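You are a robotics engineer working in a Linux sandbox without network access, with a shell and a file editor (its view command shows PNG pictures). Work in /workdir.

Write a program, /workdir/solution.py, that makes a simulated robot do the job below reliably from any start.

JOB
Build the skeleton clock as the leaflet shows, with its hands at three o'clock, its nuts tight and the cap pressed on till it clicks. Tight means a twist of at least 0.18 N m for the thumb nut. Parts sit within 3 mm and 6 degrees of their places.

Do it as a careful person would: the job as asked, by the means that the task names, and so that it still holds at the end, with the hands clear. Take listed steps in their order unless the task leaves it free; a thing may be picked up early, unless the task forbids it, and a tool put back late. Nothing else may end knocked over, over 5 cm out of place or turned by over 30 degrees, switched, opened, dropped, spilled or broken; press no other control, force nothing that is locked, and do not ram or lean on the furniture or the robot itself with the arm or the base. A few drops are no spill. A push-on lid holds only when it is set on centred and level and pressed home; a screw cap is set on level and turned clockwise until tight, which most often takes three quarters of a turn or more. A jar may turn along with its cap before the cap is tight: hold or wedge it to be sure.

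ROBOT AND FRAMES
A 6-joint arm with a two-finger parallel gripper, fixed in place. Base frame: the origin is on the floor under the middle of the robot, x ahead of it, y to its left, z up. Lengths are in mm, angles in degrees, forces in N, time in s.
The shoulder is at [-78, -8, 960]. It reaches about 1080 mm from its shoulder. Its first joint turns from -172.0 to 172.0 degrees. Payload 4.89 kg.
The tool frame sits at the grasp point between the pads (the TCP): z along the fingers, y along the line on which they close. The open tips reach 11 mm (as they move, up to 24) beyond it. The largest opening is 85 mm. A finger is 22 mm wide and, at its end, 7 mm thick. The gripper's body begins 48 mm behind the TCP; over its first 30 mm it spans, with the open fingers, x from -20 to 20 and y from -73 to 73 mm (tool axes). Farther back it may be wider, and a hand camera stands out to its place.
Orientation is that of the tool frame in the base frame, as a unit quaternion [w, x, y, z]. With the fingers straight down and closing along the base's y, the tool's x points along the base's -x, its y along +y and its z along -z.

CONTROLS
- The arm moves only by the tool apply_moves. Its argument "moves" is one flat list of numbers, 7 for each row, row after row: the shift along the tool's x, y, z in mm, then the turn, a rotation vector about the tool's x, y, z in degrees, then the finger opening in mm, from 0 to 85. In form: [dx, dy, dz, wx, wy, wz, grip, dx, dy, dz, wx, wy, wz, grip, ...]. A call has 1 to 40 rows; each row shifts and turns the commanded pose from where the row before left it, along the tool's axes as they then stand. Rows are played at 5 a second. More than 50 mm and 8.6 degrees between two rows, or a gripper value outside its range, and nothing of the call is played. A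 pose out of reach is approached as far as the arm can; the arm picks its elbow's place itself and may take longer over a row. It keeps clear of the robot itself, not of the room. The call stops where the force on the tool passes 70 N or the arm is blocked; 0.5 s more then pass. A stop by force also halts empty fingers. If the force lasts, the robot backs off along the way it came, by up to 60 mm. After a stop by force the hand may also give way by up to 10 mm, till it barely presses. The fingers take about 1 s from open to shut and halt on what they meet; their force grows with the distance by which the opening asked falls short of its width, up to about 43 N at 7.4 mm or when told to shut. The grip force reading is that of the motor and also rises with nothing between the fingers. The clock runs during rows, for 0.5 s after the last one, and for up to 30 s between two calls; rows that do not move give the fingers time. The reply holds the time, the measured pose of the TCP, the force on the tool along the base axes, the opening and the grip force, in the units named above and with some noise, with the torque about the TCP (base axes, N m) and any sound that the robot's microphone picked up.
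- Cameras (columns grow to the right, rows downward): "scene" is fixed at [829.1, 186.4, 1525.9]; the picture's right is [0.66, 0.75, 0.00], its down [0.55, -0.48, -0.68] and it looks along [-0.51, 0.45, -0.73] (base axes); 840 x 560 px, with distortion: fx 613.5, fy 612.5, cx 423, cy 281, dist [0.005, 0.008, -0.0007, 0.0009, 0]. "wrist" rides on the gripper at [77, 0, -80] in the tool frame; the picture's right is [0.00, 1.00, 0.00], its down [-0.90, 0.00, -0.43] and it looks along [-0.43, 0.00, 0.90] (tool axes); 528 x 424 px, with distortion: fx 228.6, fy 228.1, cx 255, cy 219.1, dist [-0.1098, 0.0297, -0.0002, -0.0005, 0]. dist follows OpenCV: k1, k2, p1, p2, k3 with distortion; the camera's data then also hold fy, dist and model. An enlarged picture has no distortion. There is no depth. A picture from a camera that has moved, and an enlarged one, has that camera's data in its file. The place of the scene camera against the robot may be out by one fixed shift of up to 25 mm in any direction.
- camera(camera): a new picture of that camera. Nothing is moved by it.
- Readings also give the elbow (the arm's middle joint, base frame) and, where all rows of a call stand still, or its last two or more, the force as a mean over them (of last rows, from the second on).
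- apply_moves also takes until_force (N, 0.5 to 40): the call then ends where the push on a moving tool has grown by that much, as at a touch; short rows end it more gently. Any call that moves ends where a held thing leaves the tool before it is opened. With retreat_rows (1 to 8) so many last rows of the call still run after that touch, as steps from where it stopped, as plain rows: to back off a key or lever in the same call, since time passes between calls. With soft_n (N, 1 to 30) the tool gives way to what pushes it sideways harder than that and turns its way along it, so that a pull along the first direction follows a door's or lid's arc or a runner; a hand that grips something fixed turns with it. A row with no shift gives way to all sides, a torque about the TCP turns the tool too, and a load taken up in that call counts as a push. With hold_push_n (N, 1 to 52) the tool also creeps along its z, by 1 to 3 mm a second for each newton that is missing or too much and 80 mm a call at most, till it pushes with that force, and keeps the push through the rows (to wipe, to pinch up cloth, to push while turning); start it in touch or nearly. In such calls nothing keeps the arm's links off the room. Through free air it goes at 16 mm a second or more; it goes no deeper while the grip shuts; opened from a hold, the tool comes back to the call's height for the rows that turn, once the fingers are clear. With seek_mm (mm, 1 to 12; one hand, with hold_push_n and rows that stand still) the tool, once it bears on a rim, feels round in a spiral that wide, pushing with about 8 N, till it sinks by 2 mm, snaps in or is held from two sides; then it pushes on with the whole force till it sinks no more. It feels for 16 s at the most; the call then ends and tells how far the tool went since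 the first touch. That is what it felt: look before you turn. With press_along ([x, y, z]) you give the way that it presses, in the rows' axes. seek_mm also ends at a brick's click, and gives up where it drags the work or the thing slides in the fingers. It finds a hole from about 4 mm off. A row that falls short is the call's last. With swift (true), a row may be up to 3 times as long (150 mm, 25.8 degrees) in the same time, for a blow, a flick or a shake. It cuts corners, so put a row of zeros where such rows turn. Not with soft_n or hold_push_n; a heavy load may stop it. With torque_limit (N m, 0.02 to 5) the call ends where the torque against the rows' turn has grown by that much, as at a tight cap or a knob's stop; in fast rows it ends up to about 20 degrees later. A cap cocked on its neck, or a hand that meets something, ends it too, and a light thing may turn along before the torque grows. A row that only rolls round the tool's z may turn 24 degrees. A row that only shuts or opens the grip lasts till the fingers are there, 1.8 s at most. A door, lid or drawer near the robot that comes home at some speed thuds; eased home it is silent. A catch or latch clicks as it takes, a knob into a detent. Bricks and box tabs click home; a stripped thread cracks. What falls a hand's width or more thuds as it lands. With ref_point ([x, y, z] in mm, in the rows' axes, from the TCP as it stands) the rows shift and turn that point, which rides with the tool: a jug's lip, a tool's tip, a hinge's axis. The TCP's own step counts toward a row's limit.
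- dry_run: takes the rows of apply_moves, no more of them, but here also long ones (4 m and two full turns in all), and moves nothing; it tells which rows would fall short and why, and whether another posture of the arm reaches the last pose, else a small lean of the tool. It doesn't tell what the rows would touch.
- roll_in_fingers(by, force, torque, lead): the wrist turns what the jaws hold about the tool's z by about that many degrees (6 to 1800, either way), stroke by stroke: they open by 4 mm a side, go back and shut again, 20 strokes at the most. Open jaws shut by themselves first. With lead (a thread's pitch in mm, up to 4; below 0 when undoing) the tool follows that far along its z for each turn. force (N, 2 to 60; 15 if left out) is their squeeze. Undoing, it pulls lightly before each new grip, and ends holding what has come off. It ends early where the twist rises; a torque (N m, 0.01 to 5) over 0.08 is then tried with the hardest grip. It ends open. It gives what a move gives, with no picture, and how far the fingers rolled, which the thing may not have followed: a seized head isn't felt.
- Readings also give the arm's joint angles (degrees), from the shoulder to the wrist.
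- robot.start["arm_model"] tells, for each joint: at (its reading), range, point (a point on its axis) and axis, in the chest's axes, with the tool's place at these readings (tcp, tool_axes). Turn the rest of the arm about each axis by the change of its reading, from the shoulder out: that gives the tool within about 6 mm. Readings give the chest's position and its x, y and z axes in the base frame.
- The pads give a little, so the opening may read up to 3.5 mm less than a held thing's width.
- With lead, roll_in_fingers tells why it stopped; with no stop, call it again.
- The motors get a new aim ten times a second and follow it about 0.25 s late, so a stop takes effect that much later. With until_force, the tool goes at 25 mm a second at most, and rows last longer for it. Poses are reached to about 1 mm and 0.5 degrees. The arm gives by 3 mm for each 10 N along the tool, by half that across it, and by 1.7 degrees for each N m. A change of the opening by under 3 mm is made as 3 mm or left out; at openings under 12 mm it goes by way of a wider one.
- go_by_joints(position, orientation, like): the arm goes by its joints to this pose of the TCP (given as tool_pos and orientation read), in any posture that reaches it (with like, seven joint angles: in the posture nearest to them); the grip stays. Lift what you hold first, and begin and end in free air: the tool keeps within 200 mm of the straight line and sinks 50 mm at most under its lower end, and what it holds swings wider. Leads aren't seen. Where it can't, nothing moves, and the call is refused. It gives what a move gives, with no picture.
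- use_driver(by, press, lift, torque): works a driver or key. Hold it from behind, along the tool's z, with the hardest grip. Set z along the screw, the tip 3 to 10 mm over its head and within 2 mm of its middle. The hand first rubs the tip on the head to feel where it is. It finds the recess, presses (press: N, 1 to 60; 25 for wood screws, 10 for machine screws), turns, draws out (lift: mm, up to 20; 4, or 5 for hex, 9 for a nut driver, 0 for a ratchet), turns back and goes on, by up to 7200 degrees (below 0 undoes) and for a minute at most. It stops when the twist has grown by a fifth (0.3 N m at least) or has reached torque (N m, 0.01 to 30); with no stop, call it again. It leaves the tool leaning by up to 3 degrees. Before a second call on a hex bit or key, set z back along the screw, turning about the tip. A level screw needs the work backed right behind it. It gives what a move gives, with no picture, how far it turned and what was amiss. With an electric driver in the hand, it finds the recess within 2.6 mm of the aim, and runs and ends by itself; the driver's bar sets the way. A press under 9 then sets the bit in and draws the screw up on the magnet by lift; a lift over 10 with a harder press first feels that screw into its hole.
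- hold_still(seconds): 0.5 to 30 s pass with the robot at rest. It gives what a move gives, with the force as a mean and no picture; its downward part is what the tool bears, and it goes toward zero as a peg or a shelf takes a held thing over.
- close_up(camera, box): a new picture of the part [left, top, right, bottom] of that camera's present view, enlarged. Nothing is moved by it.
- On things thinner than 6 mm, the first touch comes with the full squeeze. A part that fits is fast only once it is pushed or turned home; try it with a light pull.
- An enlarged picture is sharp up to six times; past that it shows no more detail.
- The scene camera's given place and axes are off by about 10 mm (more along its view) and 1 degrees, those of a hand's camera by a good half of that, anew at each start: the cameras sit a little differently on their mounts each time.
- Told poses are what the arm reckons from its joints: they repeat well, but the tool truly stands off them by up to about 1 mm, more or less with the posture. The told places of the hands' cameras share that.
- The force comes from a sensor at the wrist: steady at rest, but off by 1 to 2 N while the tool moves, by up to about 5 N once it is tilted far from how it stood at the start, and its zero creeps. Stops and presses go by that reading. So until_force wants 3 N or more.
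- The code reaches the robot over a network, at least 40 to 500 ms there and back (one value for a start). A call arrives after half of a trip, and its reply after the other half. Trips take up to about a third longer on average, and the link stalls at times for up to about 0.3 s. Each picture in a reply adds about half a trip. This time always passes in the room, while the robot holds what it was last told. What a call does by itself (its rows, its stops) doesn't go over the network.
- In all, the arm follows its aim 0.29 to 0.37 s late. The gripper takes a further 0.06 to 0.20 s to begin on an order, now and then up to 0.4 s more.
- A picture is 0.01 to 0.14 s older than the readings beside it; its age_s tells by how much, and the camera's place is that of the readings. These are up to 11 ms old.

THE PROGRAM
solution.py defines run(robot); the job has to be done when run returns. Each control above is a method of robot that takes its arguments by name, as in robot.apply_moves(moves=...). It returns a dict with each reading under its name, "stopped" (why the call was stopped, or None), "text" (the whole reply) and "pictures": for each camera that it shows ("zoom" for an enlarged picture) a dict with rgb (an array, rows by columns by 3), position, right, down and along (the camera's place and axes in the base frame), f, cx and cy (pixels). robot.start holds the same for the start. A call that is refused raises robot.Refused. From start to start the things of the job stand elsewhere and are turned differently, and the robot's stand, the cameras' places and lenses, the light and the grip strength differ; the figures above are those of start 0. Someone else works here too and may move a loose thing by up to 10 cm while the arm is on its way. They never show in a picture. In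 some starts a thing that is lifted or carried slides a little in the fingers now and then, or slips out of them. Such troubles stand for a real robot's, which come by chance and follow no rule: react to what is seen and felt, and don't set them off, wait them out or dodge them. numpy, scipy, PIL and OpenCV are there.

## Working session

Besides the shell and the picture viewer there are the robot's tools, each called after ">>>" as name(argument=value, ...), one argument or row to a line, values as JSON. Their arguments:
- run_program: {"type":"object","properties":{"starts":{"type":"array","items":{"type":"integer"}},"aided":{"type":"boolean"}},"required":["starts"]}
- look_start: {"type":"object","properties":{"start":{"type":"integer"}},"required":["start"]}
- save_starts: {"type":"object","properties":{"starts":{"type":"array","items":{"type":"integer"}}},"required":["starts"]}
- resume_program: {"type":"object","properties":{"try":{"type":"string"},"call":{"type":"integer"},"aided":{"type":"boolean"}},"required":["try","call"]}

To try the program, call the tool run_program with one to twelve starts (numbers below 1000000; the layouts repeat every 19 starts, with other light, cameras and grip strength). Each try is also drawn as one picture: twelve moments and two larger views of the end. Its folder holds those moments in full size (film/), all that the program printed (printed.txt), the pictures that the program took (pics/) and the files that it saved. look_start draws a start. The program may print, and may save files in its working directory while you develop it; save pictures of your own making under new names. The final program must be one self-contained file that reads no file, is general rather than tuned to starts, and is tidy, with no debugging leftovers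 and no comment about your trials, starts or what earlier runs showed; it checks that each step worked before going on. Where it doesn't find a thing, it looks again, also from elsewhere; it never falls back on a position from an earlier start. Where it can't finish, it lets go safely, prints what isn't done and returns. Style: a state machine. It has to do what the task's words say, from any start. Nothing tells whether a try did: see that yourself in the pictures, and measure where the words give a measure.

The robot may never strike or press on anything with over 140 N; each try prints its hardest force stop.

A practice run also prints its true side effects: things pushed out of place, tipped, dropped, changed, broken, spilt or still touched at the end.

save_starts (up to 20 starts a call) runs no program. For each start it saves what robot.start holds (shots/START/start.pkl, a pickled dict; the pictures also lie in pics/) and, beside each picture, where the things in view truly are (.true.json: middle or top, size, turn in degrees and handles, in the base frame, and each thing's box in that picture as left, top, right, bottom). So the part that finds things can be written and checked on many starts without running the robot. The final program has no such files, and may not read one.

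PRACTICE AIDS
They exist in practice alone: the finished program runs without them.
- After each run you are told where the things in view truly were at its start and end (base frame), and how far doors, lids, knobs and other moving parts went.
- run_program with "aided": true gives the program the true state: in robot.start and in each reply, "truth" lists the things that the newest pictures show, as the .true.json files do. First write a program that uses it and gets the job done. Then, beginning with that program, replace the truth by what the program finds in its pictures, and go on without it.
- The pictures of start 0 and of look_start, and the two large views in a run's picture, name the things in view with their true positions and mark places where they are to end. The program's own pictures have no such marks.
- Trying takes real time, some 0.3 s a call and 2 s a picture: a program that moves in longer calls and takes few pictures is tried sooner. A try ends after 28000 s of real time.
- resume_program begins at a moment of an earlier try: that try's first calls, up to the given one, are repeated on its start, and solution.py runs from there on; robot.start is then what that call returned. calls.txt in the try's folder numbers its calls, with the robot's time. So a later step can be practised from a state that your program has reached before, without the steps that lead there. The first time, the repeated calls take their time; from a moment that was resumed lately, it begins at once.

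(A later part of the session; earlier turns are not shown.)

```bash
cd /workdir && cat src/e_robot.py src/f_plan.py
```

```text
# --------------------------------------------------------------------------- driving the robot

CARRYING = 17, 4        # mm and degrees a row: what falls at this pace seldom tumbles


class Trouble(Exception):
    """Something went otherwise than planned, and the step has to be taken up again."""


class Dropped(Trouble):
    pass


@dataclass
class Load:
    """A part in the fingers and its pose in the tool frame."""
    model: Model
    pose: np.ndarray

    def tool_for(self, part_pose):
        return part_pose @ inverse(self.pose)


class Arm:
    """Plays poses as rows and keeps track of the commanded pose and of the readings."""

    def __init__(self, robot):
        self.robot, self.load, self.snapped = robot, None, False
        self.slack = np.zeros(3)                # by which the tool last fell short of its aim
        self.read(robot.start)
        self.aim, self.grip = self.tool, WIDE_OPEN

    def read(self, reply):
        w, x, y, z = reply["orientation"]
        self.tool = pose(Rotation.from_quat([x, y, z, w]).as_matrix(), reply["tool_pos"])
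        self.opening = reply["grip_width"]
        self.snapped |= any(sound in str(reply.get("heard")) for sound in ("snap", "click"))
        self.force, self.torque = np.array(reply["contact_force"]), np.array(reply["ft_torque"])

    @property
    def part(self):
        """Where the held part is."""
        return self.tool @ self.load.pose

    def play(self, poses, grip=None, rest=0, **guards):
        """Moves through the poses, then stands for `rest` rows. Returns why it stopped, if so."""
        self.grip = self.grip if grip is None else grip
        poses = list(poses)
        poses += [poses[-1] if poses else self.aim] * rest
        for first in range(0, len(poses), 40):
            rows, aims = [], [self.aim]
            for target in poses[first:first + 40]:
                way = inverse(aims[-1]) @ target
                row = np.r_[way[:3, 3].round(1), rotation_vector(way).round(2)]
                rows += [*map(float, row), float(self.grip)]
                aims.append(nudged(aims[-1], row))
            reply = self.robot.apply_moves(moves=rows, **guards)
            self.read(reply)
            self.aim = self.stopped_at(aims) if reply["stopped"] else aims[-1]
            if self.load and self.opening < self.load.model.width - 5:
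                name, self.load = self.load.model.name, None
                raise Dropped(f"the {name} slipped out of the fingers")
            if reply["stopped"]:
                return reply["stopped"]
        return None

    def stopped_at(self, aims):
        """The commanded pose after a stop: on the rows' line, as far along as the tool got."""
        line = [step for a, b in zip(aims, aims[1:]) for step in [a, *between(a, b, 0.3, 0.5)]]
        gaps = [norm((step - self.tool)[:3] * [60, 60, 60, 1]) for step in line]
        return line[int(np.argmin(gaps))] if min(gaps) < 4 else self.tool

    def go(self, goal, stride=45.0, **options):
        return self.play(between(self.aim, goal, stride), **options)

    def travel(self, poses, grip=None):
        """Moves through free air, where nothing should stop it."""
        if angle_of(inverse(self.aim) @ self.tool) > 0.5:       # a stop has left the aim in doubt
            self.aim = self.tool
        pace = CARRYING if self.load else ()
        for _ in range(3):
            legs = zip([self.aim, *poses[:-1]], poses)
            stop = self.play([step for a, b in legs for step in between(a, b, *pace)], grip, rest=1)
            if not stop and norm((self.tool - self.aim)[:3, 3]) < 3:
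                return
            self.aim, poses = self.tool, poses[-1:]
            if stop:
                break
        raise Trouble(f"the arm did not get where it was sent ({stop or 'it fell short'})")

    def settle(self, goal):
        """Goes gently to a pose near by and works off the play of the joints."""
        for _ in range(3):
            miss = inverse(self.tool) @ goal
            if norm(miss[:2, 3]) < 0.35 and abs(miss[2, 3]) < 0.8 and angle_of(miss) < 0.4:
                break
            if self.go(self.aim @ miss, stride=5, until_force=6):
                raise Trouble("the hand met something")
        self.slack = (self.aim - self.tool)[:3, 3]

    def lower(self, depth, force=8):
        """Goes gently down by `depth`. Returns whether it met something on the way."""
        before = self.force[2]
        stop = self.go(raised(self.aim, -depth), stride=2, until_force=force)
        return bool(stop) or self.force[2] > before + 2.5

    def ease(self):
        """Takes back the push, so that the tool does not spring down when the fingers open."""
        self.go(raised(self.aim, max(0, self.tool[2, 3] + self.slack[2] - self.aim[2, 3])))

    def set_grip(self, opening):
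        self.play([], opening, rest=1)

    def let_go(self, opening):
        self.load = None
        self.set_grip(opening)

    def twist_about(self, point):
        """The torque on the tool about the vertical through the point, in N m."""
        lever = (self.tool[:3, 3] - point) / 1000
        return float((self.torque + np.cross(lever, self.force))[2])

    def steady_twist_about(self, point, readings=4):
        twists = []
        for _ in range(readings):
            self.play([], rest=1)
            twists.append(self.twist_about(point))
        return np.mean(twists)


@dataclass
class Shot:
    """A picture of the wrist camera, with the pose and state of the tool that took it."""
    picture: dict
    tool: np.ndarray
    blocks: list                    # what stands in the way, in the tool frame


class Eye:
    """The wrist camera, with its place on the gripper and its colour cast as calibrated."""

    def __init__(self, robot, arm):
        self.robot, self.arm = robot, arm
        self.lens = robot.start["pictures"]["wrist"]
        self.size = np.array(self.lens["rgb"].shape[1::-1])
        self.told = arm.tool[:3, :3].T @ self.axes(self.lens)
        self.mount, self.gain, self.grey = pose(self.told, CAMERA[:3, 3]), np.ones(3), 128

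    @staticmethod
    def axes(picture):
        axes = np.stack([picture["right"], picture["down"], picture["along"]], axis=1)
        return Rotation.from_matrix(axes).as_matrix()

    def box_round(self, points):
        """The part of the full picture that holds the points, in the picture's proportions."""
        local = carry(inverse(self.arm.tool @ self.mount), points).reshape(-1, 3)
        flat = np.clip(local[:, :2] / np.maximum(local[:, 2:], 20), -1.4, 1.4)
        squared, (k1, k2) = (flat ** 2).sum(1, keepdims=True), self.lens["dist"][:2]
        pixels = self.lens["f"] * flat * (1 + k1 * squared + k2 * squared ** 2)
        pixels = np.clip(pixels + [self.lens["cx"], self.lens["cy"]], 0, self.size)
        size = self.size * np.clip((np.ptp(pixels, axis=0) / self.size).max(), 1 / 6, 1)
        corner = np.clip((pixels.min(0) + pixels.max(0) - size) / 2, 0, self.size - size)
        return [*corner, *(corner + size)]

    def shoot(self, box, past_load=True):
        reply = self.robot.close_up(camera="wrist", box=[round(float(side)) for side in box])
        picture, arm = reply["pictures"]["zoom"], self.arm
        blocks = [PALM, *finger_blocks(arm.opening)]
        if arm.load and past_load:
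            blocks.append(carry(arm.load.pose, arm.load.model.body * [1.05, 1.05, 1]))
        return Shot(picture, pose(self.axes(picture) @ self.told.T, arm.tool[:3, 3]), blocks)

    def view_of(self, shot):
        picture = shot.picture
        view = View((picture["rgb"] * self.gain).astype(np.float32), picture["f"],
                    np.array([picture["cx"], picture["cy"]]), shot.tool @ self.mount,
                    np.ones(picture["rgb"].shape[:2], np.float32), self.grey)
        for block in shot.blocks:
            corners = np.clip(view.project(carry(shot.tool, block)), -3e4, 3e4)
            cv2.fillConvexPoly(view.clear, cv2.convexHull(corners.astype(np.int32)), 0)
        return view

    def look(self, points, past_load=True):
        return self.view_of(self.shoot(self.box_round(points), past_load))

    def look_at(self, model, frame, margin, past_load=True):
        ring = around(margin, count=8)
        return self.look(carry(frame, model.body[::7])[:, None] + ring, past_load)

    def balance(self, shots, points):
        """Sets the colour gains so that the table, which most of the points lie on, is grey."""
        self.gain = np.ones(3)
        colours = np.vstack([self.view_of(shot).colours(points) for shot in shots]) + 1
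        casts = np.log(colours / colours[:, 1:2])
        cast = np.median(casts, axis=0)
        for count in (len(casts) // 2, len(casts) // 3):
            cast = np.median(casts[np.argsort(abs(casts - cast).max(1))[:count]], axis=0)
        self.gain, self.grey = np.exp(-cast), np.median(colours[:, 1])


def viewpoint(point, distance, aside=0, back=0):
    """A tool pose from which the camera sees the point ahead of the fingers. It looks from
    `aside` degrees to one side, and from as much farther back as the arm's reach demands."""
    for lean in range(back, 60, 5):
        tool = (facing_out(point) @ turn(y=-lean) @ turn(x=aside) @ DOWN
                @ turn(y=-10) @ shift(z=-distance) @ turn(y=10) @ shift(*-CAMERA[:3, 3]))
        if posture(raised(tool, 20))[0] < MAX_STRETCH - 13:
            return tool
    raise Trouble("no place to look from is within reach")


def fit_board(guess, seen, calibrate=False):
    """The level board pose that best explains its screws; `seen` holds (view, screw, pixel).

    With `calibrate` its height and a correction to the camera's mount are fitted too.
    Returns the pose, the correction and how far off each screw then is."""
    def unpack(values):
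        x, y, spin, z, *correction = np.r_[values, np.zeros(10 - len(values))]
        return guess @ shift(x, y, z) @ turn(z=spin), nudged(np.eye(4), correction)

    def misses(values):
        frame, correction = unpack(values)
        out = []
        for view, screw, pixel in seen:
            local = carry(inverse(view.camera @ correction) @ frame, screw)
            out.append(local[:2] - (pixel - view.centre) / view.focal * local[2])
        return np.concatenate([*out, values * reluctance])

    reluctance = np.array([0.02, 0.02, 0.15] + calibrate * [0.01, 0.03, 0.03, 0.03, 0.3, 0.3, 0.3])
    fit = least_squares(misses, np.zeros(len(reluctance)), loss="soft_l1", f_scale=0.3)
    return *unpack(fit.x), np.linalg.norm(fit.fun[:2 * len(seen)].reshape(-1, 2), axis=1)


# --------------------------------------------------------------------------- planning

CLUTTER_HEIGHT = 14     # of the peg board and the dial's rest, which are not searched for
LOOSE_HEIGHT = 45       # a loose part stays under this, wherever it is put


class Relief:
    """The height of the known things over each square millimetre of the table."""

    def __init__(self, table, points, clutter=CLUTTER_HEIGHT):
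        self.table, self.points, self.clutter = table, points, clutter
        self.corner = points[:, :2].min(0) - 40
        cells = np.rint(points[:, :2] - self.corner).astype(int)
        self.map = np.full(cells.max(0) + 41, table, np.float32)
        np.maximum.at(self.map, tuple(cells.T), points[:, 2])
        self.widened = {}

    def height(self, points, margin):
        """The greatest height within `margin` of each point."""
        if margin not in self.widened:
            brush = cv2.getStructuringElement(cv2.MORPH_ELLIPSE, (2 * margin + 1,) * 2)
            self.widened[margin] = cv2.dilate(self.map, brush)
        cells = np.rint(points[:, :2] - self.corner).astype(int)
        return self.widened[margin][tuple(np.clip(cells, 0, np.array(self.map.shape) - 1).T)]

    def room(self, points, margin, floor=0):
        """How far the points could sink; all over the table something `floor` high may stand."""
        return float((points[:, 2] - np.maximum(self.height(points, margin),
                                                self.table + floor)).min())

    def crowding(self, tool, opening):
        """How hemmed in the hand is at this pose; infinite if it would touch something."""
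        fingers, body = carry(tool, finger_points(round(opening))), bulk(tool)
        if self.room(fingers, 2) < -0.5 or self.room(body, 5, self.clutter) < 2:
            return math.inf
        return (sum(self.room(fingers, margin) < -0.5 for margin in (4, 7, 11))
                + sum(self.room(body, 11, self.clutter) < room for room in (6, 12, 20)))

    def lift_needed(self, tool, opening, load):
        """How far the pose has to be raised to travel safely there."""
        points = [carry(tool, finger_points(round(opening))[::3]), bulk(tool)[::3]]
        if load:
            points.append(carry(tool @ load.pose, load.model.body))
        return max(0.0, 10 - self.room(np.vstack(points), 24, LOOSE_HEIGHT))


def bulk(tool):
    """Points of the gripper's body, its camera and the underside of the wrist."""
    under = np.vstack([around(WRIST_RADIUS, -20, 16), around(40, -WRIST_RADIUS, 16)])
    return np.vstack([carry(tool, BODY_POINTS), *(joint + under for joint in wrist_of(tool))])


def within_reach(tool):
    """The pose, drawn towards or pushed away from the robot as far as the arm needs."""
    outward = facing_out(tool[:3, 3])[:3, 0]
    tool = shift(*outward * max(0, 430 - distance_out(tool[:3, 3]))) @ tool
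    while posture(tool)[0] > MAX_STRETCH + 1:
        tool = shift(*-2 * outward) @ tool
    return tool


def sweep(start, goal):
    """Poses from start to goal that turn about the vertical the way the last joint allows."""
    relative = Rotation.from_matrix(goal[:3, :3] @ start[:3, :3].T).as_quat()
    short = wrap(2 * math.degrees(math.atan2(relative[2], relative[3])))
    rest = rotation_vector(start[:3, :3].T @ rotation((0, 0, -short)) @ goal[:3, :3])
    way = (goal - start)[:3, 3]
    for angle in (short, short - math.copysign(360, short)):
        count = math.ceil(max(norm(way) / 30, (abs(angle) + norm(rest)) / 7, 1))
        poses = [pose(rotation((0, 0, angle * t)) @ start[:3, :3] @ rotation(rest * t),
                      start[:3, 3] + way * t) for t in np.linspace(0, 1, count + 1)]
        if np.abs(np.diff([posture(within_reach(step))[1] for step in poses])).max() < 90:
            break
    return poses


def route(start, goal, relief, opening, load=None):
    """Poses that lead up from the start, over everything in between and to above the goal."""
    poses = [within_reach(step) for step in sweep(start, goal)]
    for _ in range(2):
        needed = np.array([relief.lift_needed(step, opening, load) for step in poses])
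        heights = np.array([step[2, 3] for step in poses])
        safe = maximum_filter1d(np.where(needed > 0, heights + needed, 0), 3)
        steps = np.abs(np.subtract.outer(np.arange(len(poses)), np.arange(len(poses))))
        lifts = np.maximum((safe - 15 * steps).max(1) - heights, 0)
        poses = [within_reach(raised(step, lift)) for step, lift in zip(poses, lifts)]
    return poses


def grasp_of(model, spin, pitch, roll, tip_height):
    """The tool's pose in the frame of a part that it holds across the bore.

    A pitched finger leads with one corner, which is brought near the bore so that the pad
    still covers it."""
    lean = math.radians(abs(pitch))
    beside = np.clip(1.5 / max(math.tan(lean), 1e-6), 3, 11 * math.cos(lean))
    corner = math.copysign(1, pitch)
    return (turn(z=spin) @ shift(-corner * beside, 0, tip_height)
            @ turn(y=-pitch) @ DOWN @ turn(x=roll)
            @ shift(-corner * 11, 0, -finger_reach(model.width)))


def laid_flat(model, frame, table):
    """A pose that is level and on the table within the error of sight, made exactly so."""
    if tilt_of(frame) < 3.5 and frame[2, 3] < table + 1.3:
        frame = aligned(frame, frame[:3, 2], UP, model.top)
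        frame[2, 3] = table
    return frame


def open_width(model):
    return model.width + (10 if model is BELL else 13)


def approach(sighting, tool):
    """The pose from which the fingers slide down round the part."""
    model = sighting.model
    if model.upright:
        return tool @ shift(z=-24)
    return shift(*sighting.pose[:3, 2] * (model.top[2] - model.tip_height + 10)) @ tool


def effort(tool, load, relief, opening):
    """The cost of taking or leaving a part at this tool pose, coming straight from above."""
    cost = strain(tool)
    if cost < math.inf:
        cost += max(relief.crowding(tool, opening), relief.crowding(tool, load.model.width))
    if cost < math.inf:
        cost += strain(raised(tool, relief.lift_needed(tool, opening, load))) / 4
    return cost


def grasps(sighting, relief, views, higher=0):
    """(cost, grasp) for the ways to take the part from where it lies, the cheapest first."""
    model, options = sighting.model, []
    opening = open_width(model)
    tip_height = max(model.tip_height, relief.table + 0.2 - sighting.pose[2, 3]) + higher
    spins, rolls = range(0, 360, 12), (0,)
    if model is BRIDGE:
        spins, rolls = (0, 180), (0, -7, 7, -14, 14, -20, 20)
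    pitches = [sign * pitch for pitch in (8, 14, 20, 26, 32, 38, 44, 50) for sign in (1, -1)]
    for spin, pitch, roll in itertools.product(spins, [0, *pitches], rolls):
        grasp = grasp_of(model, spin, pitch, roll, tip_height)
        tool = sighting.pose @ grasp
        cost = effort(tool, Load(model, inverse(grasp)), relief, opening)
        if cost == math.inf or relief.crowding(approach(sighting, tool), opening) == math.inf:
            continue
        cost += abs(pitch) / 5 + abs(roll) / 2
        if pitch > 20:
            cost += 14                              # the camera would see the part edge on
        if model.symmetry == 360:                   # a pointer is best seen between the fingers
            cost += 6 * (grasp[1, 0] < -0.2) + 3 * (abs(grasp[1, 1]) > 0.3)
        if model.tip_height < 5 and sighting.pose[2, 3] < relief.table + 10:
            cost += 12 * np.mean(looks_bare(carry(tool, finger_tips(opening)), views) == 0)
        options.append((cost, grasp))
    if not options and higher < 3:
        return grasps(sighting, relief, views, higher + 1.5)
    return sorted(options, key=lambda option: option[0])


def resting(load):
    """(cost, pose) for putting the held part down at the origin. A tumbled part is turned over
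    so far that it falls onto its foot, or at least from its head onto its side."""
    model, options = load.model, []
    if not model.upright:
        return 0, np.eye(4)
    goal = 15 if tilt_of(model.attitude) < 115 else 88
    for lean in range(-36, 49, 4):
        tool = DOWN @ turn(y=lean)
        frame = tool @ load.pose
        hub = carry(frame @ model.attitude, model.upright.top - 5 * UP)
        lowest = min(carry(tool, finger_tips(model.width))[:, 2].min(),
                     carry(frame, model.tops)[:, 2].min())
        fall = hub[2] - lowest - model.width / 2
        cost = max(0, tilt_of(frame @ model.attitude) - goal) / 3 + abs(lean) / 8 + max(0, fall - 3)
        options.append((cost, shift(-hub[0], -hub[1], -lowest) @ frame))
    return min(options, key=lambda option: option[0])


def righting_grasps(sighting, relief):
    """(cost, grasp) for the ways to take a tumbled part across its hub, the cheapest first."""
    model, part, options = sighting.model, sighting.pose @ sighting.model.attitude, []
    opening, reach = open_width(model), finger_reach(model.width)
    axis = carry(part, model.upright.top - np.outer(np.arange(0.5, 10), UP))
    pointer = carry(part, model.upright.tops)
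    floor = max(sighting.pose[2, 3], relief.table) + 0.8
    for spin, lean, aside in itertools.product(range(0, 360, 15), range(-32, 49, 8),
                                               range(-10, 11, 2)):
        tool = (shift(*axis.mean(0)) @ turn(z=heading(part[:3, 2]) + spin) @ DOWN @ turn(y=lean)
                @ shift(aside, 0, -reach))
        if abs(tool[:3, 1] @ part[:3, 2]) > 0.12:
            continue
        room = carry(tool, finger_tips(model.width))[:, 2].min() - floor
        tool = tool @ shift(z=min(7, room / -tool[2, 2]))
        x, _, z = abs(carry(inverse(tool), axis)).T
        covered = ((x < 10.5) & (z < reach - 0.5)).sum()
        x, y, z = carry(inverse(tool), pointer).T
        if covered < 4 or ((abs(x) < 12) & (abs(y) > model.width / 2 + 1.5) & (z < reach + 1)
                           & (abs(y) < opening / 2 + 13)).any():
            continue
        load = Load(model, inverse(tool) @ sighting.pose)
        cost = effort(tool, load, relief, opening)
        if cost < math.inf and relief.crowding(approach(sighting, tool), opening) < math.inf:
            cost += resting(load)[0] + abs(lean) / 8 + 2 * max(0, 8 - covered)
            options.append((cost, inverse(load.pose)))
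    return sorted(options, key=lambda option: option[0])


@dataclass(eq=False)
class Step:
    """One part of the leaflet: the pin that takes it and where it ends on the board."""
    name: str
    model: Model
    pin: tuple
    seat: float                     # height of its foot when it is home
    rest: float = 0                 # and where it stops when it is only set on, if higher
    spins: tuple = ()               # the ways it may face; any if empty

    def pose(self, board, height, spin=0):
        return board @ shift(*self.pin[:2], height) @ turn(z=spin)


STEPS = [Step("copper gear", COPPER_GEAR, PIN_A, 18.5),
         Step("steel gear", STEEL_GEAR, PIN_B, 18.5),
         Step("brass gear", BRASS_GEAR, ARBOR, 18.5),
         Step("bridge", BRIDGE, ARBOR, 50.5, spins=(0, 180)),
         Step("dial", DIAL, ARBOR, 56.5, spins=(0,)),
         Step("left thumb nut", NUT, LEFT_STUD, 59.5, rest=66),
         Step("right thumb nut", NUT, RIGHT_STUD, 59.5, rest=66),
         Step("bell", BELL, BELL_STUD, 30.5),
         Step("bell's thumb nut", NUT, BELL_STUD, 52, rest=58),
         Step("hour hand at three", HOUR_HAND, ARBOR, 70.5, spins=(-90,)),
         Step("minute hand at twelve", MINUTE_HAND, ARBOR, 80.5, spins=(0,)),
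         Step("cap", CAP, ARBOR, 91.5, rest=92.5)]
THREAD_PITCH, FIRST_TURN, STROKE_OPENING = 1.25, 100, 35


def placing(step, board, load, relief):
    """(cost, spin) of the easiest way to set the held part on its pin."""
    turns = (0, FIRST_TURN / 2, FIRST_TURN) if step.model is NUT else (0,)
    options = []
    for spin in step.spins or range(0, 360, 12):
        tools = [load.tool_for(step.pose(board, step.rest or step.seat, spin - angle))
                 for angle in turns]
        options.append((max(map(strain, tools)), spin, tools))
    cheapest = math.inf, 0
    for least, spin, tools in sorted(options, key=lambda option: option[0]):
        if least < cheapest[0]:
            cost = max(effort(tool, load, relief, open_width(step.model)) for tool in tools)
            cheapest = min(cheapest, (cost, spin))
    return cheapest


def best_grasp(options, step, board, relief):
    """The cheapest upright grasp that also lets the part be set on its pin, or None."""
    chosen, least, placings = None, math.inf, {}
    for cost, grasp in options:
        if cost < least and grasp[2, 0] > -0.36 and abs(grasp[2, 1]) < 0.01:
            kind = grasp.tobytes() if step.spins else round(grasp[2, 0], 2)
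            if kind not in placings:
                placings[kind] = placing(step, board, Load(step.model, inverse(grasp)), relief)[0]
            if cost + placings[kind] < least:
                chosen, least = grasp, cost + placings[kind]
    return chosen


def stroke(step, board, relief):
    """How to hold a nut for turning it, and its spin at the start and the end of a stroke."""
    spins, options = range(0, 720, 10), []
    for pitch in (0, 8, 14, 20, 26, 32):
        load = Load(NUT, inverse(grasp_of(NUT, 0, pitch, 0, NUT.tip_height)))
        free = [strain(load.tool_for(step.pose(board, step.rest + 15, spin))) < 2.2
                and relief.crowding(load.tool_for(step.pose(board, step.seat, spin)),
                                    STROKE_OPENING) < math.inf for spin in spins[:36]]
        for easy, run in itertools.groupby(spins, key=lambda spin: free[spin % 360 // 10]):
            run = list(run)
            length = run[-1] - run[0]
            if easy and length >= 40:
                options.append((min(length, 130) - 3 * pitch + length / 100, load, run[-1], run[0]))
    if not options:
        raise Trouble("there is no room to turn the nut")
    return best(options, 1)[0][1:]


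def free_spot(load, near, relief, views):
    """A pose on bare table, well within reach, at which the held part can be put down."""
    pitch, rest = 5, resting(load)[1]
    axis = np.arange(-650, 651, pitch)
    cells = carry(shift(*near[:2], relief.table), grid(axis, axis, [0]))
    bare = (looks_bare(cells, views) > 0.5) & (relief.height(cells, 4) < relief.table + 0.5)
    bare = cv2.medianBlur(bare.reshape(len(axis), -1).astype(np.uint8), 3)
    bare[[0, -1]], bare[:, [0, -1]] = 0, 0
    patches = cv2.connectedComponents(bare, connectivity=4)[1]
    bare = (patches == np.bincount(patches[bare > 0], minlength=2).argmax()) * bare
    space = pitch * cv2.distanceTransform(bare, cv2.DIST_L2, 5)
    taken = cells[bare.ravel() == 0] + CLUTTER_HEIGHT * UP
    relief = Relief(relief.table, np.vstack([relief.points, taken]), clutter=0)
    options = []
    for spin in range(0, 360, 20):
        foot = carry(turn(z=spin) @ rest, load.model.body[::5])[:, :2] / pitch
        for index in 3 * np.argwhere(space[::3, ::3] > 30):
            cell = cells[index[0] * len(axis) + index[1]]
            gap = space[tuple(np.clip(np.rint(index + foot).astype(int), 0, len(axis) - 1).T)].min()
            if gap >= 15 and 520 < distance_out(cell) < 860:
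                options.append((norm(cell - near) / 150 - min(gap, 40) / 8,
                                pose(rotation((0, 0, spin)), cell) @ rest))
    chosen, least = None, math.inf
    for cost, spot in sorted(options, key=lambda option: option[0]):
        tool = raised(load.tool_for(spot), 8)
        if cost < least and cost + strain(tool) < least:
            cost += effort(tool, load, relief, open_width(load.model))
            if cost < least:
                chosen, least = spot, cost
    if chosen is None:
        raise Trouble("there is no free place on the table")
    return chosen


def staging(sighting, options, relief, views):
    """One of the grasps, and a place on the table at which that grasp can put the part down."""
    for _, grasp in options[:8]:
        with suppress(Trouble):
            load = Load(sighting.model, inverse(grasp))
            return grasp, free_spot(load, sighting.top, relief, views)
    raise Trouble(f"there is no place to put the {sighting.model.name} down")


def fit_in_hand(load, tool, view):
    """Where the held part is in the fingers, or None if the view does not show it there.

    One view tells little about distance. So the part is taken to have stayed put, or to have
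    sagged under its weight, unless the finest edges speak clearly for a shift to the side."""
    model, expected = load.model, tool @ load.pose
    limit = 36 if model.symmetry == 72 else 14
    spins = span(-limit, limit, 80 / model.radius) if model.symmetry else [0]
    side, pads = unit(np.cross(tool[:3, 1], UP)), carry(tool, (0, 0, finger_reach(model.width) - 4))
    slides = grid(range(-7, 8), range(-4, 10), range(-16, 17, 4))
    poses = np.array([pose(rotation(swing * tool[:3, 1]), pads + aside * side - sag * UP)
                      for aside, sag, swing in slides]) @ shift(*-pads) @ expected
    poses = poses[:, None] @ np.array([turn(z=a) for a in spins])
    edges = model.edges_with(COARSE)
    scores = agreement(model, edges[::len(edges) // 90 + 1], poses, view.reduced(pads))
    scores = scores.reshape(len(slides), -1) - (abs(slides) @ [0.02, 0.004, 0.002])[:, None]
    still = np.abs(slides).sum(1).argmin()
    starts = [(poses[still, scores[still].argmax()], (0.5, 0.5, 0.01, 0.3, 0.3, 3))]
    for _ in range(8):
        slide, spin = np.unravel_index(scores.argmax(), scores.shape)
        starts.append((poses[slide, spin], (0.05, 0.05, 2, 2, 2, 3)))
        scores[(abs(slides - slides[slide]) <= [0, 1, 4]).all(1)] = -1
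    fits = np.array([refine(model, start, [view], slack, FINE_STAGES) for start, slack in starts])
    moves = carry(inverse(expected), pads) @ fits[:, :3, :3].transpose(0, 2, 1)
    moves += fits[:, :3, 3] - pads
    doubt = 0.08 * np.maximum(abs(moves @ side) - 0.5, 0) + 0.01 * abs(moves[:, 2])
    doubt[1:] += 0.03
    scores = agreement(model, model.edges_with(FINE), fits, view.reduced(pads, 3.5))
    likeliest = (scores - doubt).argmax()
    return Load(model, inverse(tool) @ fits[likeliest]) if scores[likeliest] > 0.2 else None
```

```bash
cd /workdir && cat src/g_machine.py
```

```text
# --------------------------------------------------------------------------- the state machine

BENCH_HEIGHT = 740      # about where a work table is looked for; the board's screws then tell
MAX_SETBACKS = 16       # in one step
TIGHT = 0.18            # N m
TWIST_MARGINS = (0.05, 0.03, 0.02, 0.01, 0)                 # for the sensor's noise, try by try
HARDEST_PRESS = 56
SURVEY_BOX = (120, 45, 390, 262)
SURVEY_ROWS = ((490, 0, (-33, -11, 11, 33)), (630, 0, (33, 11, -11, -33)),
               (770, 8, (-34, -17, 0, 17, 34)))            # distance out, lean, bearings
CALIBRATION_STATIONS = ((0, 0, 270, 0), (0, 0, 270, 100), (0, 0, 270, -100), (0, 0, 140, -100),
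                        (0, 0, 140, 0), (0, 0, 140, 100), (-30, 110, 190, 0),
                        (-30, -110, 190, 0))               # out, aside, up and roll
SIDESTEPS = [*around(1.1, count=5), *around(2.2, count=8)]
WIGGLES = (1.2, -1.2, 2.4, -2.4, 3.6, -3.6, 5, -5)


class State(Enum):
    FIND_BOARD = auto()
    CALIBRATE = auto()
    SURVEY = auto()
    SEARCH_CLOCK = auto()
    LOCATE = auto()
    CHOOSE_GRASP = auto()
    GRASP = auto()
    SET_ASIDE = auto()
    ALIGN = auto()
    INSERT = auto()
    START_THREAD = auto()
    RUN_DOWN = auto()
    TIGHTEN = auto()
    RELEASE = auto()
    PRESS = auto()
    VERIFY = auto()
    RECOVER = auto()
    INSPECT = auto()
    GIVE_UP = auto()
    DONE = auto()


@dataclass
class Progress:
    """How the present step stands."""
    setbacks: int = 0
    spin: float = 0                 # the way that its part faces on the board
    height: float = 0               # of a nut on its stud
    tries: int = 0                  # strokes or presses since the part was set on
    tight: bool = False


class Builder:
    """Each state is the method of its name, which returns the next state."""

    def __init__(self, robot):
        self.robot, self.arm = robot, Arm(robot)
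        self.eye = Eye(robot, self.arm)
        self.troubles = Trouble, robot.Refused
        scene = robot.start["pictures"]["scene"]
        way = (BENCH_HEIGHT - scene["position"][2]) / scene["along"][2]
        self.work_bearing = bearing(scene["position"] + way * scene["along"])
        self.board, self.calibrated = None, False
        self.fitted = []                # the pose on the board of each part that is done
        self.loose = []                 # sightings of parts that lie about
        self.shots, self.overview, self.scans = [], [], 0
        self.target, self.close_views, self.hold = None, [], None
        self.spot = None                # where the target is to be put down, if not on the clock
        self.now = Progress()

    def run(self):
        state = State.FIND_BOARD
        while state is not State.DONE:
            try:
                state = getattr(self, state.name.lower())()
            except self.troubles as trouble:
                print(f"{state.name}: {trouble}")
                self.now.setbacks += 1
                state = State.RECOVER
            if self.now.setbacks > MAX_SETBACKS and state is not State.DONE:
                state = State.GIVE_UP

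    # ---- what the states share

    @property
    def step(self):
        return STEPS[len(self.fitted)]

    @property
    def table(self):
        return BENCH_HEIGHT if self.board is None else self.board[2, 3]

    @property
    def pin(self):
        return self.step.pose(self.board, 0)[:3, 3]

    @property
    def wanted(self):
        """The models of the present step's part, standing and tumbled."""
        return [self.step.model, *TUMBLED.get(self.step.model, [])]

    def needed(self):
        return list(dict.fromkeys(self.wanted + [step.model for step in STEPS[len(self.fitted):]]))

    def clock(self):
        return [Sighting(BOARD, self.board)] + [Sighting(step.model, self.board @ place)
                                                for step, place in zip(STEPS, self.fitted)]

    def relief(self):
        """The known things, but for the part in work."""
        if self.board is None:
            return Relief(self.table, self.table * UP[None])
        others = [thing for thing in self.loose if thing.score > 0.5 and thing is not self.target]
        return Relief(self.table, np.vstack([thing.tops for thing in self.clock() + others]))

    def move(self, goal, grip=None):
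        """Rises, travels over everything and ends at the goal or as far above it as is safe."""
        arm = self.arm
        opening = arm.opening if grip is None else max(arm.opening, grip)
        poses = route(arm.aim, goal, self.relief(), min(opening, WIDE_OPEN), arm.load)
        if grip not in (None, arm.grip) and norm(poses[0] - arm.aim) > 1:
            arm.travel(poses[:1])
        arm.travel(poses, grip)

    def look_from(self, tool):
        self.move(tool, None if self.arm.load else WIDE_OPEN)

    def look_closely(self, model, frame, margin):
        """Takes two views of a part, or of where it should be."""
        self.close_views = []
        for aside in (18, -18):
            self.look_from(viewpoint(carry(frame, model.top), 230, aside))
            self.close_views.append(self.eye.look_at(model, frame, margin))
        return self.close_views

    def scan(self):
        """Pictures of the whole work place, taken from somewhere else each time."""
        offset = (0, 9, -9)[self.scans % 3]
        self.scans, shots = self.scans + 1, []
        for out, lean, bearings in SURVEY_ROWS:
            for angle in bearings:
                eye = (shift(*SHOULDER[:2], self.table + 380)
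                       @ turn(z=self.work_bearing + angle + offset) @ shift(out))
                self.look_from(eye @ turn(y=-lean) @ DOWN @ shift(*-CAMERA[:3, 3]))
                shots.append(self.eye.shoot(SURVEY_BOX))
        self.shots = shots

    def screws_from(self, tools, margin):
        """The board's screws as seen from each tool pose, found without trusting its last pose."""
        seen = []
        for tool in tools:
            self.look_from(tool)
            view = self.eye.look(carry(self.board, SCREWS[:, None] + around(margin, count=8)))
            found = candidates(BOARD, [view], self.board, (-12, 0, 12), within=140)
            found = max([sight(BOARD, self.board, [view], fine=False), *found],
                        key=lambda sighting: sighting.score)
            if found.score > 0.3:
                seen += [(view, *screw) for screw in screws_seen(view, found.pose, 2.5)]
        return seen

    def glance_at_board(self):
        """Renews the board's pose from where the camera is. Returns whether it is in its place."""
        view = self.eye.look(carry(self.board, SCREWS[:, None] + around(10, count=8)))
        seen = [(view, *screw) for screw in screws_seen(view, self.board, 2.5)]
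        if seen:
            board, _, misses = fit_board(self.board, seen)
            if misses.max() < 0.6 and (len(seen) > 1 or rate(BOARD, board, [view]) > 0.15):
                self.board = board
                return True
        return rate(BOARD, self.board, [view]) > (0.18 if self.arm.load else 0.3)

    def follow_board(self):
        """Finds the board again after it has been shifted."""
        middle = carry(self.board, SCREWS.mean(0))
        seen = self.screws_from([viewpoint(middle, 340, aside) for aside in (14, -14)], 100)
        board, _, misses = fit_board(self.board, seen)
        if len(seen) < 4 or np.median(misses) > 0.7:
            raise Trouble("the backboard is not where it was")
        self.board = board

    def measure_load(self):
        """Renews the held part's place in the fingers. Returns whether it was seen there."""
        arm = self.arm
        view = self.eye.look_at(arm.load.model, arm.part, 10, past_load=False)
        load = fit_in_hand(arm.load, view.camera @ inverse(self.eye.mount), view)
        arm.load = load or arm.load
        return bool(load)

    def height_of_part(self):
        return self.arm.part[2, 3] - self.table

    def turn_nut(self, angle, swing, sink=0, **options):
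        """Turns the tool clockwise about the stud, by `swing` a row at most, and then sinks.

        Returns why it stopped and how far it turned."""
        arm, begin = self.arm, self.arm.aim
        if tilt_of(arm.tool @ DOWN) < 1.5 and norm((arm.tool[:3, 3] - self.pin)[:2]) < 0.8:
            poses = [begin @ turn(z=angle * t) for t in span(0, 1, swing / max(abs(angle), 1))]
        else:
            poses = [spun(begin, -angle * t, self.pin + arm.slack)
                     for t in span(0, 1, min(swing, 8) / max(abs(angle), 1))]
        stop = arm.play(poses + [raised(poses[-1], -sink)] * bool(sink), **options)
        turned = -heading((arm.aim @ inverse(begin))[:3, 0])
        return stop, angle / 2 + wrap(turned - angle / 2)

    def on_pin(self):
        """Looks at the present step's pin. Returns a sighting of its part there, or None."""
        step, model = self.step, self.step.model
        views = self.look_closely(model, step.pose(self.board, step.seat, self.now.spin), 12)
        if not self.glance_at_board():
            self.follow_board()
            views = self.look_closely(model, step.pose(self.board, step.seat, self.now.spin), 12)
        seat, rise = step.pose(self.board, step.seat), step.pin[2] - step.seat
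        found = [threaded(model, views, seat, rise)]
        least = 0.42 if model is NUT else 0.3       # a bare stud on the dial's bar is like a nut
        if found[0].score < least + 0.1:
            found += candidates(model, views, seat, span(0, rise, 2), within=15, fine=True)
        found = max(found, key=lambda sighting: sighting.score)
        return found if found.score > least else None

    # ---- the states

    def find_board(self):
        self.scan()
        level, found = shift(z=self.table), []
        for shot in self.shots:
            found += candidates(BOARD, [self.eye.view_of(shot)], level, (-24, -12, 0, 12, 24))
        found = max(found, key=lambda sighting: sighting.score, default=None)
        if not found or found.score < 0.45:
            raise Trouble("the backboard is not seen")
        self.board = pose(rotation((0, 0, heading(found.pose[:3, 0]))), found.pose[:3, 3])
        return State.CALIBRATE

    def calibrate(self):
        """Finds the camera's true place on the gripper from the board's screws."""
        middle = carry(self.board, SCREWS.mean(0))
        tools = [facing_out(middle) @ shift(*place) @ turn(z=roll) @ DOWN
                 for *place, roll in CALIBRATION_STATIONS]
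        tools += [viewpoint(middle, 290, *lean) for lean in ((22, 0), (0, 25), (-22, 0))]
        seen = self.screws_from(tools, 25)
        if len(seen) < 24:
            raise Trouble("too few of the backboard's screws are seen")
        misses = fit_board(self.board, seen, calibrate=True)[2]
        seen = [screw for screw, miss in zip(seen, misses) if miss < 1.3]
        if len(seen) < 0.8 * len(misses):
            raise Trouble("the views of the backboard do not agree")
        self.board, correction, _ = fit_board(self.board, seen, calibrate=True)
        self.eye.mount, self.calibrated = self.eye.mount @ correction, True
        ring = np.vstack([around(radius, 0, 60, (0, 20)) for radius in (165, 180)])
        self.eye.balance(self.shots, carry(self.board, ring))
        return State.SURVEY

    def survey(self):
        """Finds the parts that are still needed."""
        if not self.shots:
            self.scan()
        views = [self.eye.view_of(shot) for shot in self.shots]
        found = [sighting for model in self.needed()
                 for sighting in candidates(model, views, shift(z=self.table), span(0, 21, 3))
                 if sighting.score > LEAST_SCORE and stands_free(sighting, views)]
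        self.loose = distinct(found, self.clock())
        self.overview, self.shots = [view.reduced(self.board[:3, 3], 0.7) for view in views], []
        return State.LOCATE

    def search_clock(self):
        """Looks for a part that is not on the table: it may have fallen onto the clock."""
        middle, views = carry(self.board, (0, 20, 35)), []
        for lean in ((20, 0), (0, 0), (0, 25), (-20, 0)):
            self.look_from(viewpoint(middle, 300, *lean))
            views.append(self.eye.look(middle + around(150)))
        found = [sighting for model in self.wanted for sighting in
                 candidates(model, views, shift(*middle), span(-35, 40, 3), within=170, tilt=48)]
        found = distinct(found, self.clock()[1:])
        if not found:
            raise Trouble(f"the {self.step.model.name} is not seen")
        self.loose = found + self.loose
        return State.LOCATE

    def locate(self):
        """Takes a close look at the next part."""
        wanted, self.target = self.wanted, None
        guess = next((thing for thing in self.loose if thing.model in wanted), None)
        if not guess:
            return State.SEARCH_CLOCK
        views = self.look_closely(guess.model, guess.pose, 30)
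        level = shift(*guess.pose[:2, 3], self.table)
        heights = span(0, 21, 3) + max(0, guess.pose[2, 3] - self.table - 18)
        found = [sight(guess.model, guess.pose, views)]
        for rival in self.needed():
            found += candidates(rival, views, level, heights, within=40, fine=rival in wanted)
        found = [thing for thing in distinct(found, self.clock()[1:]) if thing.score > 0.45]
        farther = [thing for thing in self.loose if norm((thing.top - guess.top)[:2]) > 20]
        self.loose = found + distinct(farther, found)
        self.target = next((thing for thing in found if thing.model in wanted), None)
        if self.target:
            return State.CHOOSE_GRASP
        self.now.setbacks += 0.5
        return State.LOCATE

    def choose_grasp(self):
        """Chooses a grasp that serves at the pin too, or else one to put the part down with."""
        model, relief = self.target.model, self.relief()
        self.target.pose = laid_flat(model, self.target.pose, self.table)
        options = (righting_grasps(self.target, relief) if model.upright
                   else grasps(self.target, relief, self.close_views))
        if not options:
            raise Trouble(f"the {model.name} cannot be taken where it lies")
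        self.hold, self.spot = None, None
        if not model.upright:
            self.hold = best_grasp(options, self.step, self.board, relief)
        if self.hold is None:
            self.hold, self.spot = staging(self.target, options, relief, self.overview)
        return State.GRASP

    def grasp(self):
        arm, target = self.arm, self.target
        model = target.model
        above = approach(target, target.pose @ self.hold)
        self.move(above, open_width(model))
        arm.go(above, stride=5, until_force=6)
        view = self.eye.look_at(model, target.pose, 5)
        if showing(model, target.pose, [view], 72):
            frame = refine(model, target.pose, [*self.close_views, view], (1, 1, 1, 2, 2, 2))
            if rate(model, frame, [view]) < 0.42 * target.score:
                raise Trouble(f"the {model.name} is no longer where it lay")
            target.pose = laid_flat(model, frame, self.table)
        tool = target.pose @ self.hold
        arm.settle(approach(target, tool))
        arm.go(arm.aim @ inverse(approach(target, tool)) @ tool, stride=2.5, until_force=6)
        if norm((arm.tool - tool)[:3, 3]) > 3:
            raise Trouble("the fingers came down on something")
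        arm.set_grip(SHUT)
        if abs(arm.opening - (model.width - 1)) > 3:
            raise Trouble(f"the fingers closed to {arm.opening} mm, not on the {model.name}")
        held = inverse(arm.tool) @ target.pose
        arm.load = Load(model, shift(y=-carry(held, (0, 0, model.tip_height + 3))[1]) @ held)
        self.loose = [thing for thing in self.loose if thing is not target]
        return State.ALIGN if self.spot is None else State.SET_ASIDE

    def set_aside(self):
        """Puts the part down on bare table, upright, to take it again in a better way."""
        arm, spot, self.spot = self.arm, self.spot, None
        model = arm.load.model
        if spot is None:
            spot = free_spot(arm.load, arm.tool[:3, 3], self.relief(), self.overview)
        self.move(arm.load.tool_for(spot))
        if not model.upright:
            self.measure_load()
        arm.go(arm.load.tool_for(raised(spot, 22)), stride=5, until_force=6)
        arm.slack = (arm.aim - arm.tool)[:3, 3]
        if not arm.lower(arm.part[2, 3] - spot[2, 3] + 7, force=5):
            raise Trouble(f"the {model.name} does not come to rest on the table")
        if model.upright:
            spot = shift(*carry(spot, model.top)[:2], self.table)
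        self.loose.insert(0, Sighting(model.upright or model, spot))
        arm.ease()
        arm.let_go(open_width(model))
        self.now.setbacks += 1
        return State.LOCATE

    def align(self):
        """Carries the part over its pin, and measures the board and the part once more."""
        arm, step = self.arm, self.step
        cost, spin = placing(step, self.board, arm.load, self.relief())
        if cost == math.inf:
            return State.SET_ASIDE
        self.move(arm.load.tool_for(step.pose(self.board, step.pin[2] + 10, spin)))
        if not self.glance_at_board():
            self.follow_board()
            self.move(arm.load.tool_for(step.pose(self.board, step.pin[2] + 10, spin)))
        if not self.measure_load():
            return State.SET_ASIDE
        if not step.spins:
            spin = heading((inverse(self.board) @ arm.part)[:3, 0])
        hover = arm.load.tool_for(step.pose(self.board, step.pin[2] + 3, spin))
        if (norm((hover - arm.tool)[:2, 3]) > 9 or angle_of(inverse(hover) @ arm.tool) > 16
                or effort(hover, arm.load, self.relief(), open_width(step.model)) == math.inf):
            raise Trouble(f"the {step.model.name} has moved in the fingers")
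        arm.settle(hover)
        self.now, arm.snapped = Progress(self.now.setbacks, spin), False
        return State.INSERT

    def insert(self):
        """Lowers the part till it is home; where it catches, tries a little to each side."""
        arm, step = self.arm, self.step
        home = step.rest or step.seat
        sidesteps, wiggles = iter(SIDESTEPS), iter(WIGGLES)
        while True:
            if not arm.lower(self.height_of_part() - home + 2.5):
                arm.lower(3, force=5)
            if self.height_of_part() > home + 1.5:
                self.measure_load()
            height = self.height_of_part()
            if height <= home + 1.5:
                return State.START_THREAD if step.model is NUT else State.RELEASE
            arm.go(raised(arm.aim, 3.5))
            if step.model.symmetry and height < step.pin[2] - 3:
                wiggle = next(wiggles, None)
                if wiggle is None:
                    raise Trouble(f"the {step.model.name} catches {height - home:.0f} mm too high")
                offset = turn(z=wiggle)
            else:
                sidestep = next(sidesteps, None)
                if sidestep is None:
                    raise Trouble(f"the {step.model.name} does not find its pin")
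                offset = shift(*sidestep)
            goal = arm.load.tool_for(step.pose(self.board, height + 1.5, self.now.spin) @ offset)
            arm.go(arm.aim @ inverse(arm.tool) @ goal)

    def start_thread(self):
        """Turns the nut onto its stud, and tries with a light pull that the thread has caught."""
        arm = self.arm
        self.turn_nut(FIRST_TURN, 6)
        low, self.now.height = arm.tool[2, 3], min(self.height_of_part(), self.step.rest)
        arm.go(raised(arm.aim, low + 3 - arm.aim[2, 3]))
        if arm.tool[2, 3] > low + 1.5:
            raise Trouble("the thread has not caught")
        arm.go(raised(arm.aim, -3))
        arm.let_go(STROKE_OPENING)
        return State.RUN_DOWN

    def run_down(self):
        """Turns the nut, stroke by stroke, till it bears."""
        arm, step, now = self.arm, self.step, self.now
        load, first, last = stroke(step, self.board, self.relief())
        tool = load.tool_for(step.pose(self.board, now.height, first))
        self.move(tool, STROKE_OPENING)
        arm.settle(raised(tool, 12))
        arm.lower(12)
        lead = THREAD_PITCH * (first - last) / 360
        for _ in range(math.ceil((now.height - step.seat + 3) / lead)):
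            stop, turned = self.turn_nut(first - last, 16, grip=SHUT, torque_limit=0.15)
            if abs(arm.opening - NUT.width) > 3:
                raise Trouble("the nut is not between the fingers")
            sink = np.clip(THREAD_PITCH * turned / 360, 0, max(now.height - step.seat, 0))
            now.height, now.tries = now.height - sink, now.tries + 1
            self.turn_nut(-turned, 22, sink, grip=STROKE_OPENING)
            if stop and (now.height < step.seat + 2 or turned < 30):
                return State.TIGHTEN
        raise Trouble("the nut does not come to bear")

    def tighten(self):
        """Turns on in small steps till three readings show the twist. The pads cannot give
        much more than is asked for; past that they slip on the rim."""
        arm, twists = self.arm, []
        for margin in TWIST_MARGINS:
            zero = arm.steady_twist_about(self.pin)
            arm.set_grip(SHUT)
            for _ in range(14):
                self.turn_nut(3, 1.5)
                twists.append(arm.twist_about(self.pin) - zero)
                if sum(twist > TIGHT + margin for twist in twists) >= 3:
                    self.now.tight = True
                    return State.RELEASE
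            self.turn_nut(-42, 8, grip=STROKE_OPENING)
        raise Trouble("the nut does not get tight")

    def release(self):
        if self.arm.load:
            self.arm.ease()
        self.arm.let_go(open_width(self.step.model))
        return State.VERIFY

    def press(self):
        """Presses the cap home with the shut finger tips."""
        arm, step = self.arm, self.step
        top, tips = step.pose(self.board, step.rest + 15), shift(z=-finger_reach(SHUT))
        tool = min((top @ turn(z=spin) @ turn(y=-pitch) @ DOWN @ tips
                    for spin in range(0, 360, 15) for pitch in (0, 6, 12)),
                   key=lambda tool: strain(raised(tool, 20)) + tilt_of(tool @ DOWN))
        self.move(raised(tool, 20))
        arm.set_grip(SHUT)
        arm.settle(raised(tool, 6))
        arm.lower(9, force=6)
        for _ in range(20):
            arm.go(raised(arm.aim, -2))
            if arm.snapped or arm.force[2] > HARDEST_PRESS:
                break
        self.now.tries += 1
        arm.go(raised(tool, 20), stride=10)
        return State.VERIFY

    def verify(self):
        """Looks how the part sits on its pin, and so what is left to do in this step."""
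        step, now = self.step, self.now
        found, self.target = self.on_pin(), None
        if not found:
            now.setbacks += 1
            return State.SURVEY
        place = inverse(step.pose(self.board, 0)) @ found.pose
        height, spin = place[2, 3], heading(place[:3, 0])
        centred = norm(place[:2, 3]) < 2 and tilt_of(place) < 6 and height < step.pin[2] - 0.5
        facing = min((abs(wrap(spin - wanted)) for wanted in step.spins), default=0) < 3
        secured = self.arm.snapped if step.model is CAP else now.tight or step.model is not NUT
        if centred and facing and secured and height < step.seat + 2.4:
            print(f"done: {step.name}")
            self.fitted.append(step.pose(np.eye(4), step.seat, spin))
            self.now = Progress()
            return State.LOCATE if len(self.fitted) < len(STEPS) else State.INSPECT
        now.setbacks += 1
        if centred and step.model is CAP and now.tries < 2:
            return State.PRESS
        if centred and step.model is NUT and (not now.tries or height < step.rest - 1.5):
            now.height = height
            return State.RUN_DOWN
        self.target = found
        return State.CHOOSE_GRASP

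    def recover(self):
        arm = self.arm
        if not self.calibrated:
            self.board = None
            return State.FIND_BOARD
        if arm.load:
            return State.SET_ASIDE if arm.load.model.upright else State.ALIGN
        if arm.grip == SHUT:
            arm.set_grip(open_width(self.step.model))
        return State.VERIFY

    def inspect(self):
        self.move(viewpoint(self.board[:3, 3], 380), WIDE_OPEN)
        return State.DONE

    def give_up(self):
        """Puts down what is held and draws the hand back."""
        arm = self.arm
        print("not done:", ", ".join(step.name for step in STEPS[len(self.fitted):]))
        with suppress(*self.troubles):
            if arm.load:
                self.set_aside()
        with suppress(*self.troubles):
            if arm.load:
                arm.lower(self.height_of_part(), force=5)
            if arm.grip == SHUT:
                arm.let_go(open_width(self.step.model))
            self.move(raised(arm.aim, 80))
        return State.DONE


def run(robot):
    Builder(robot).run()
```

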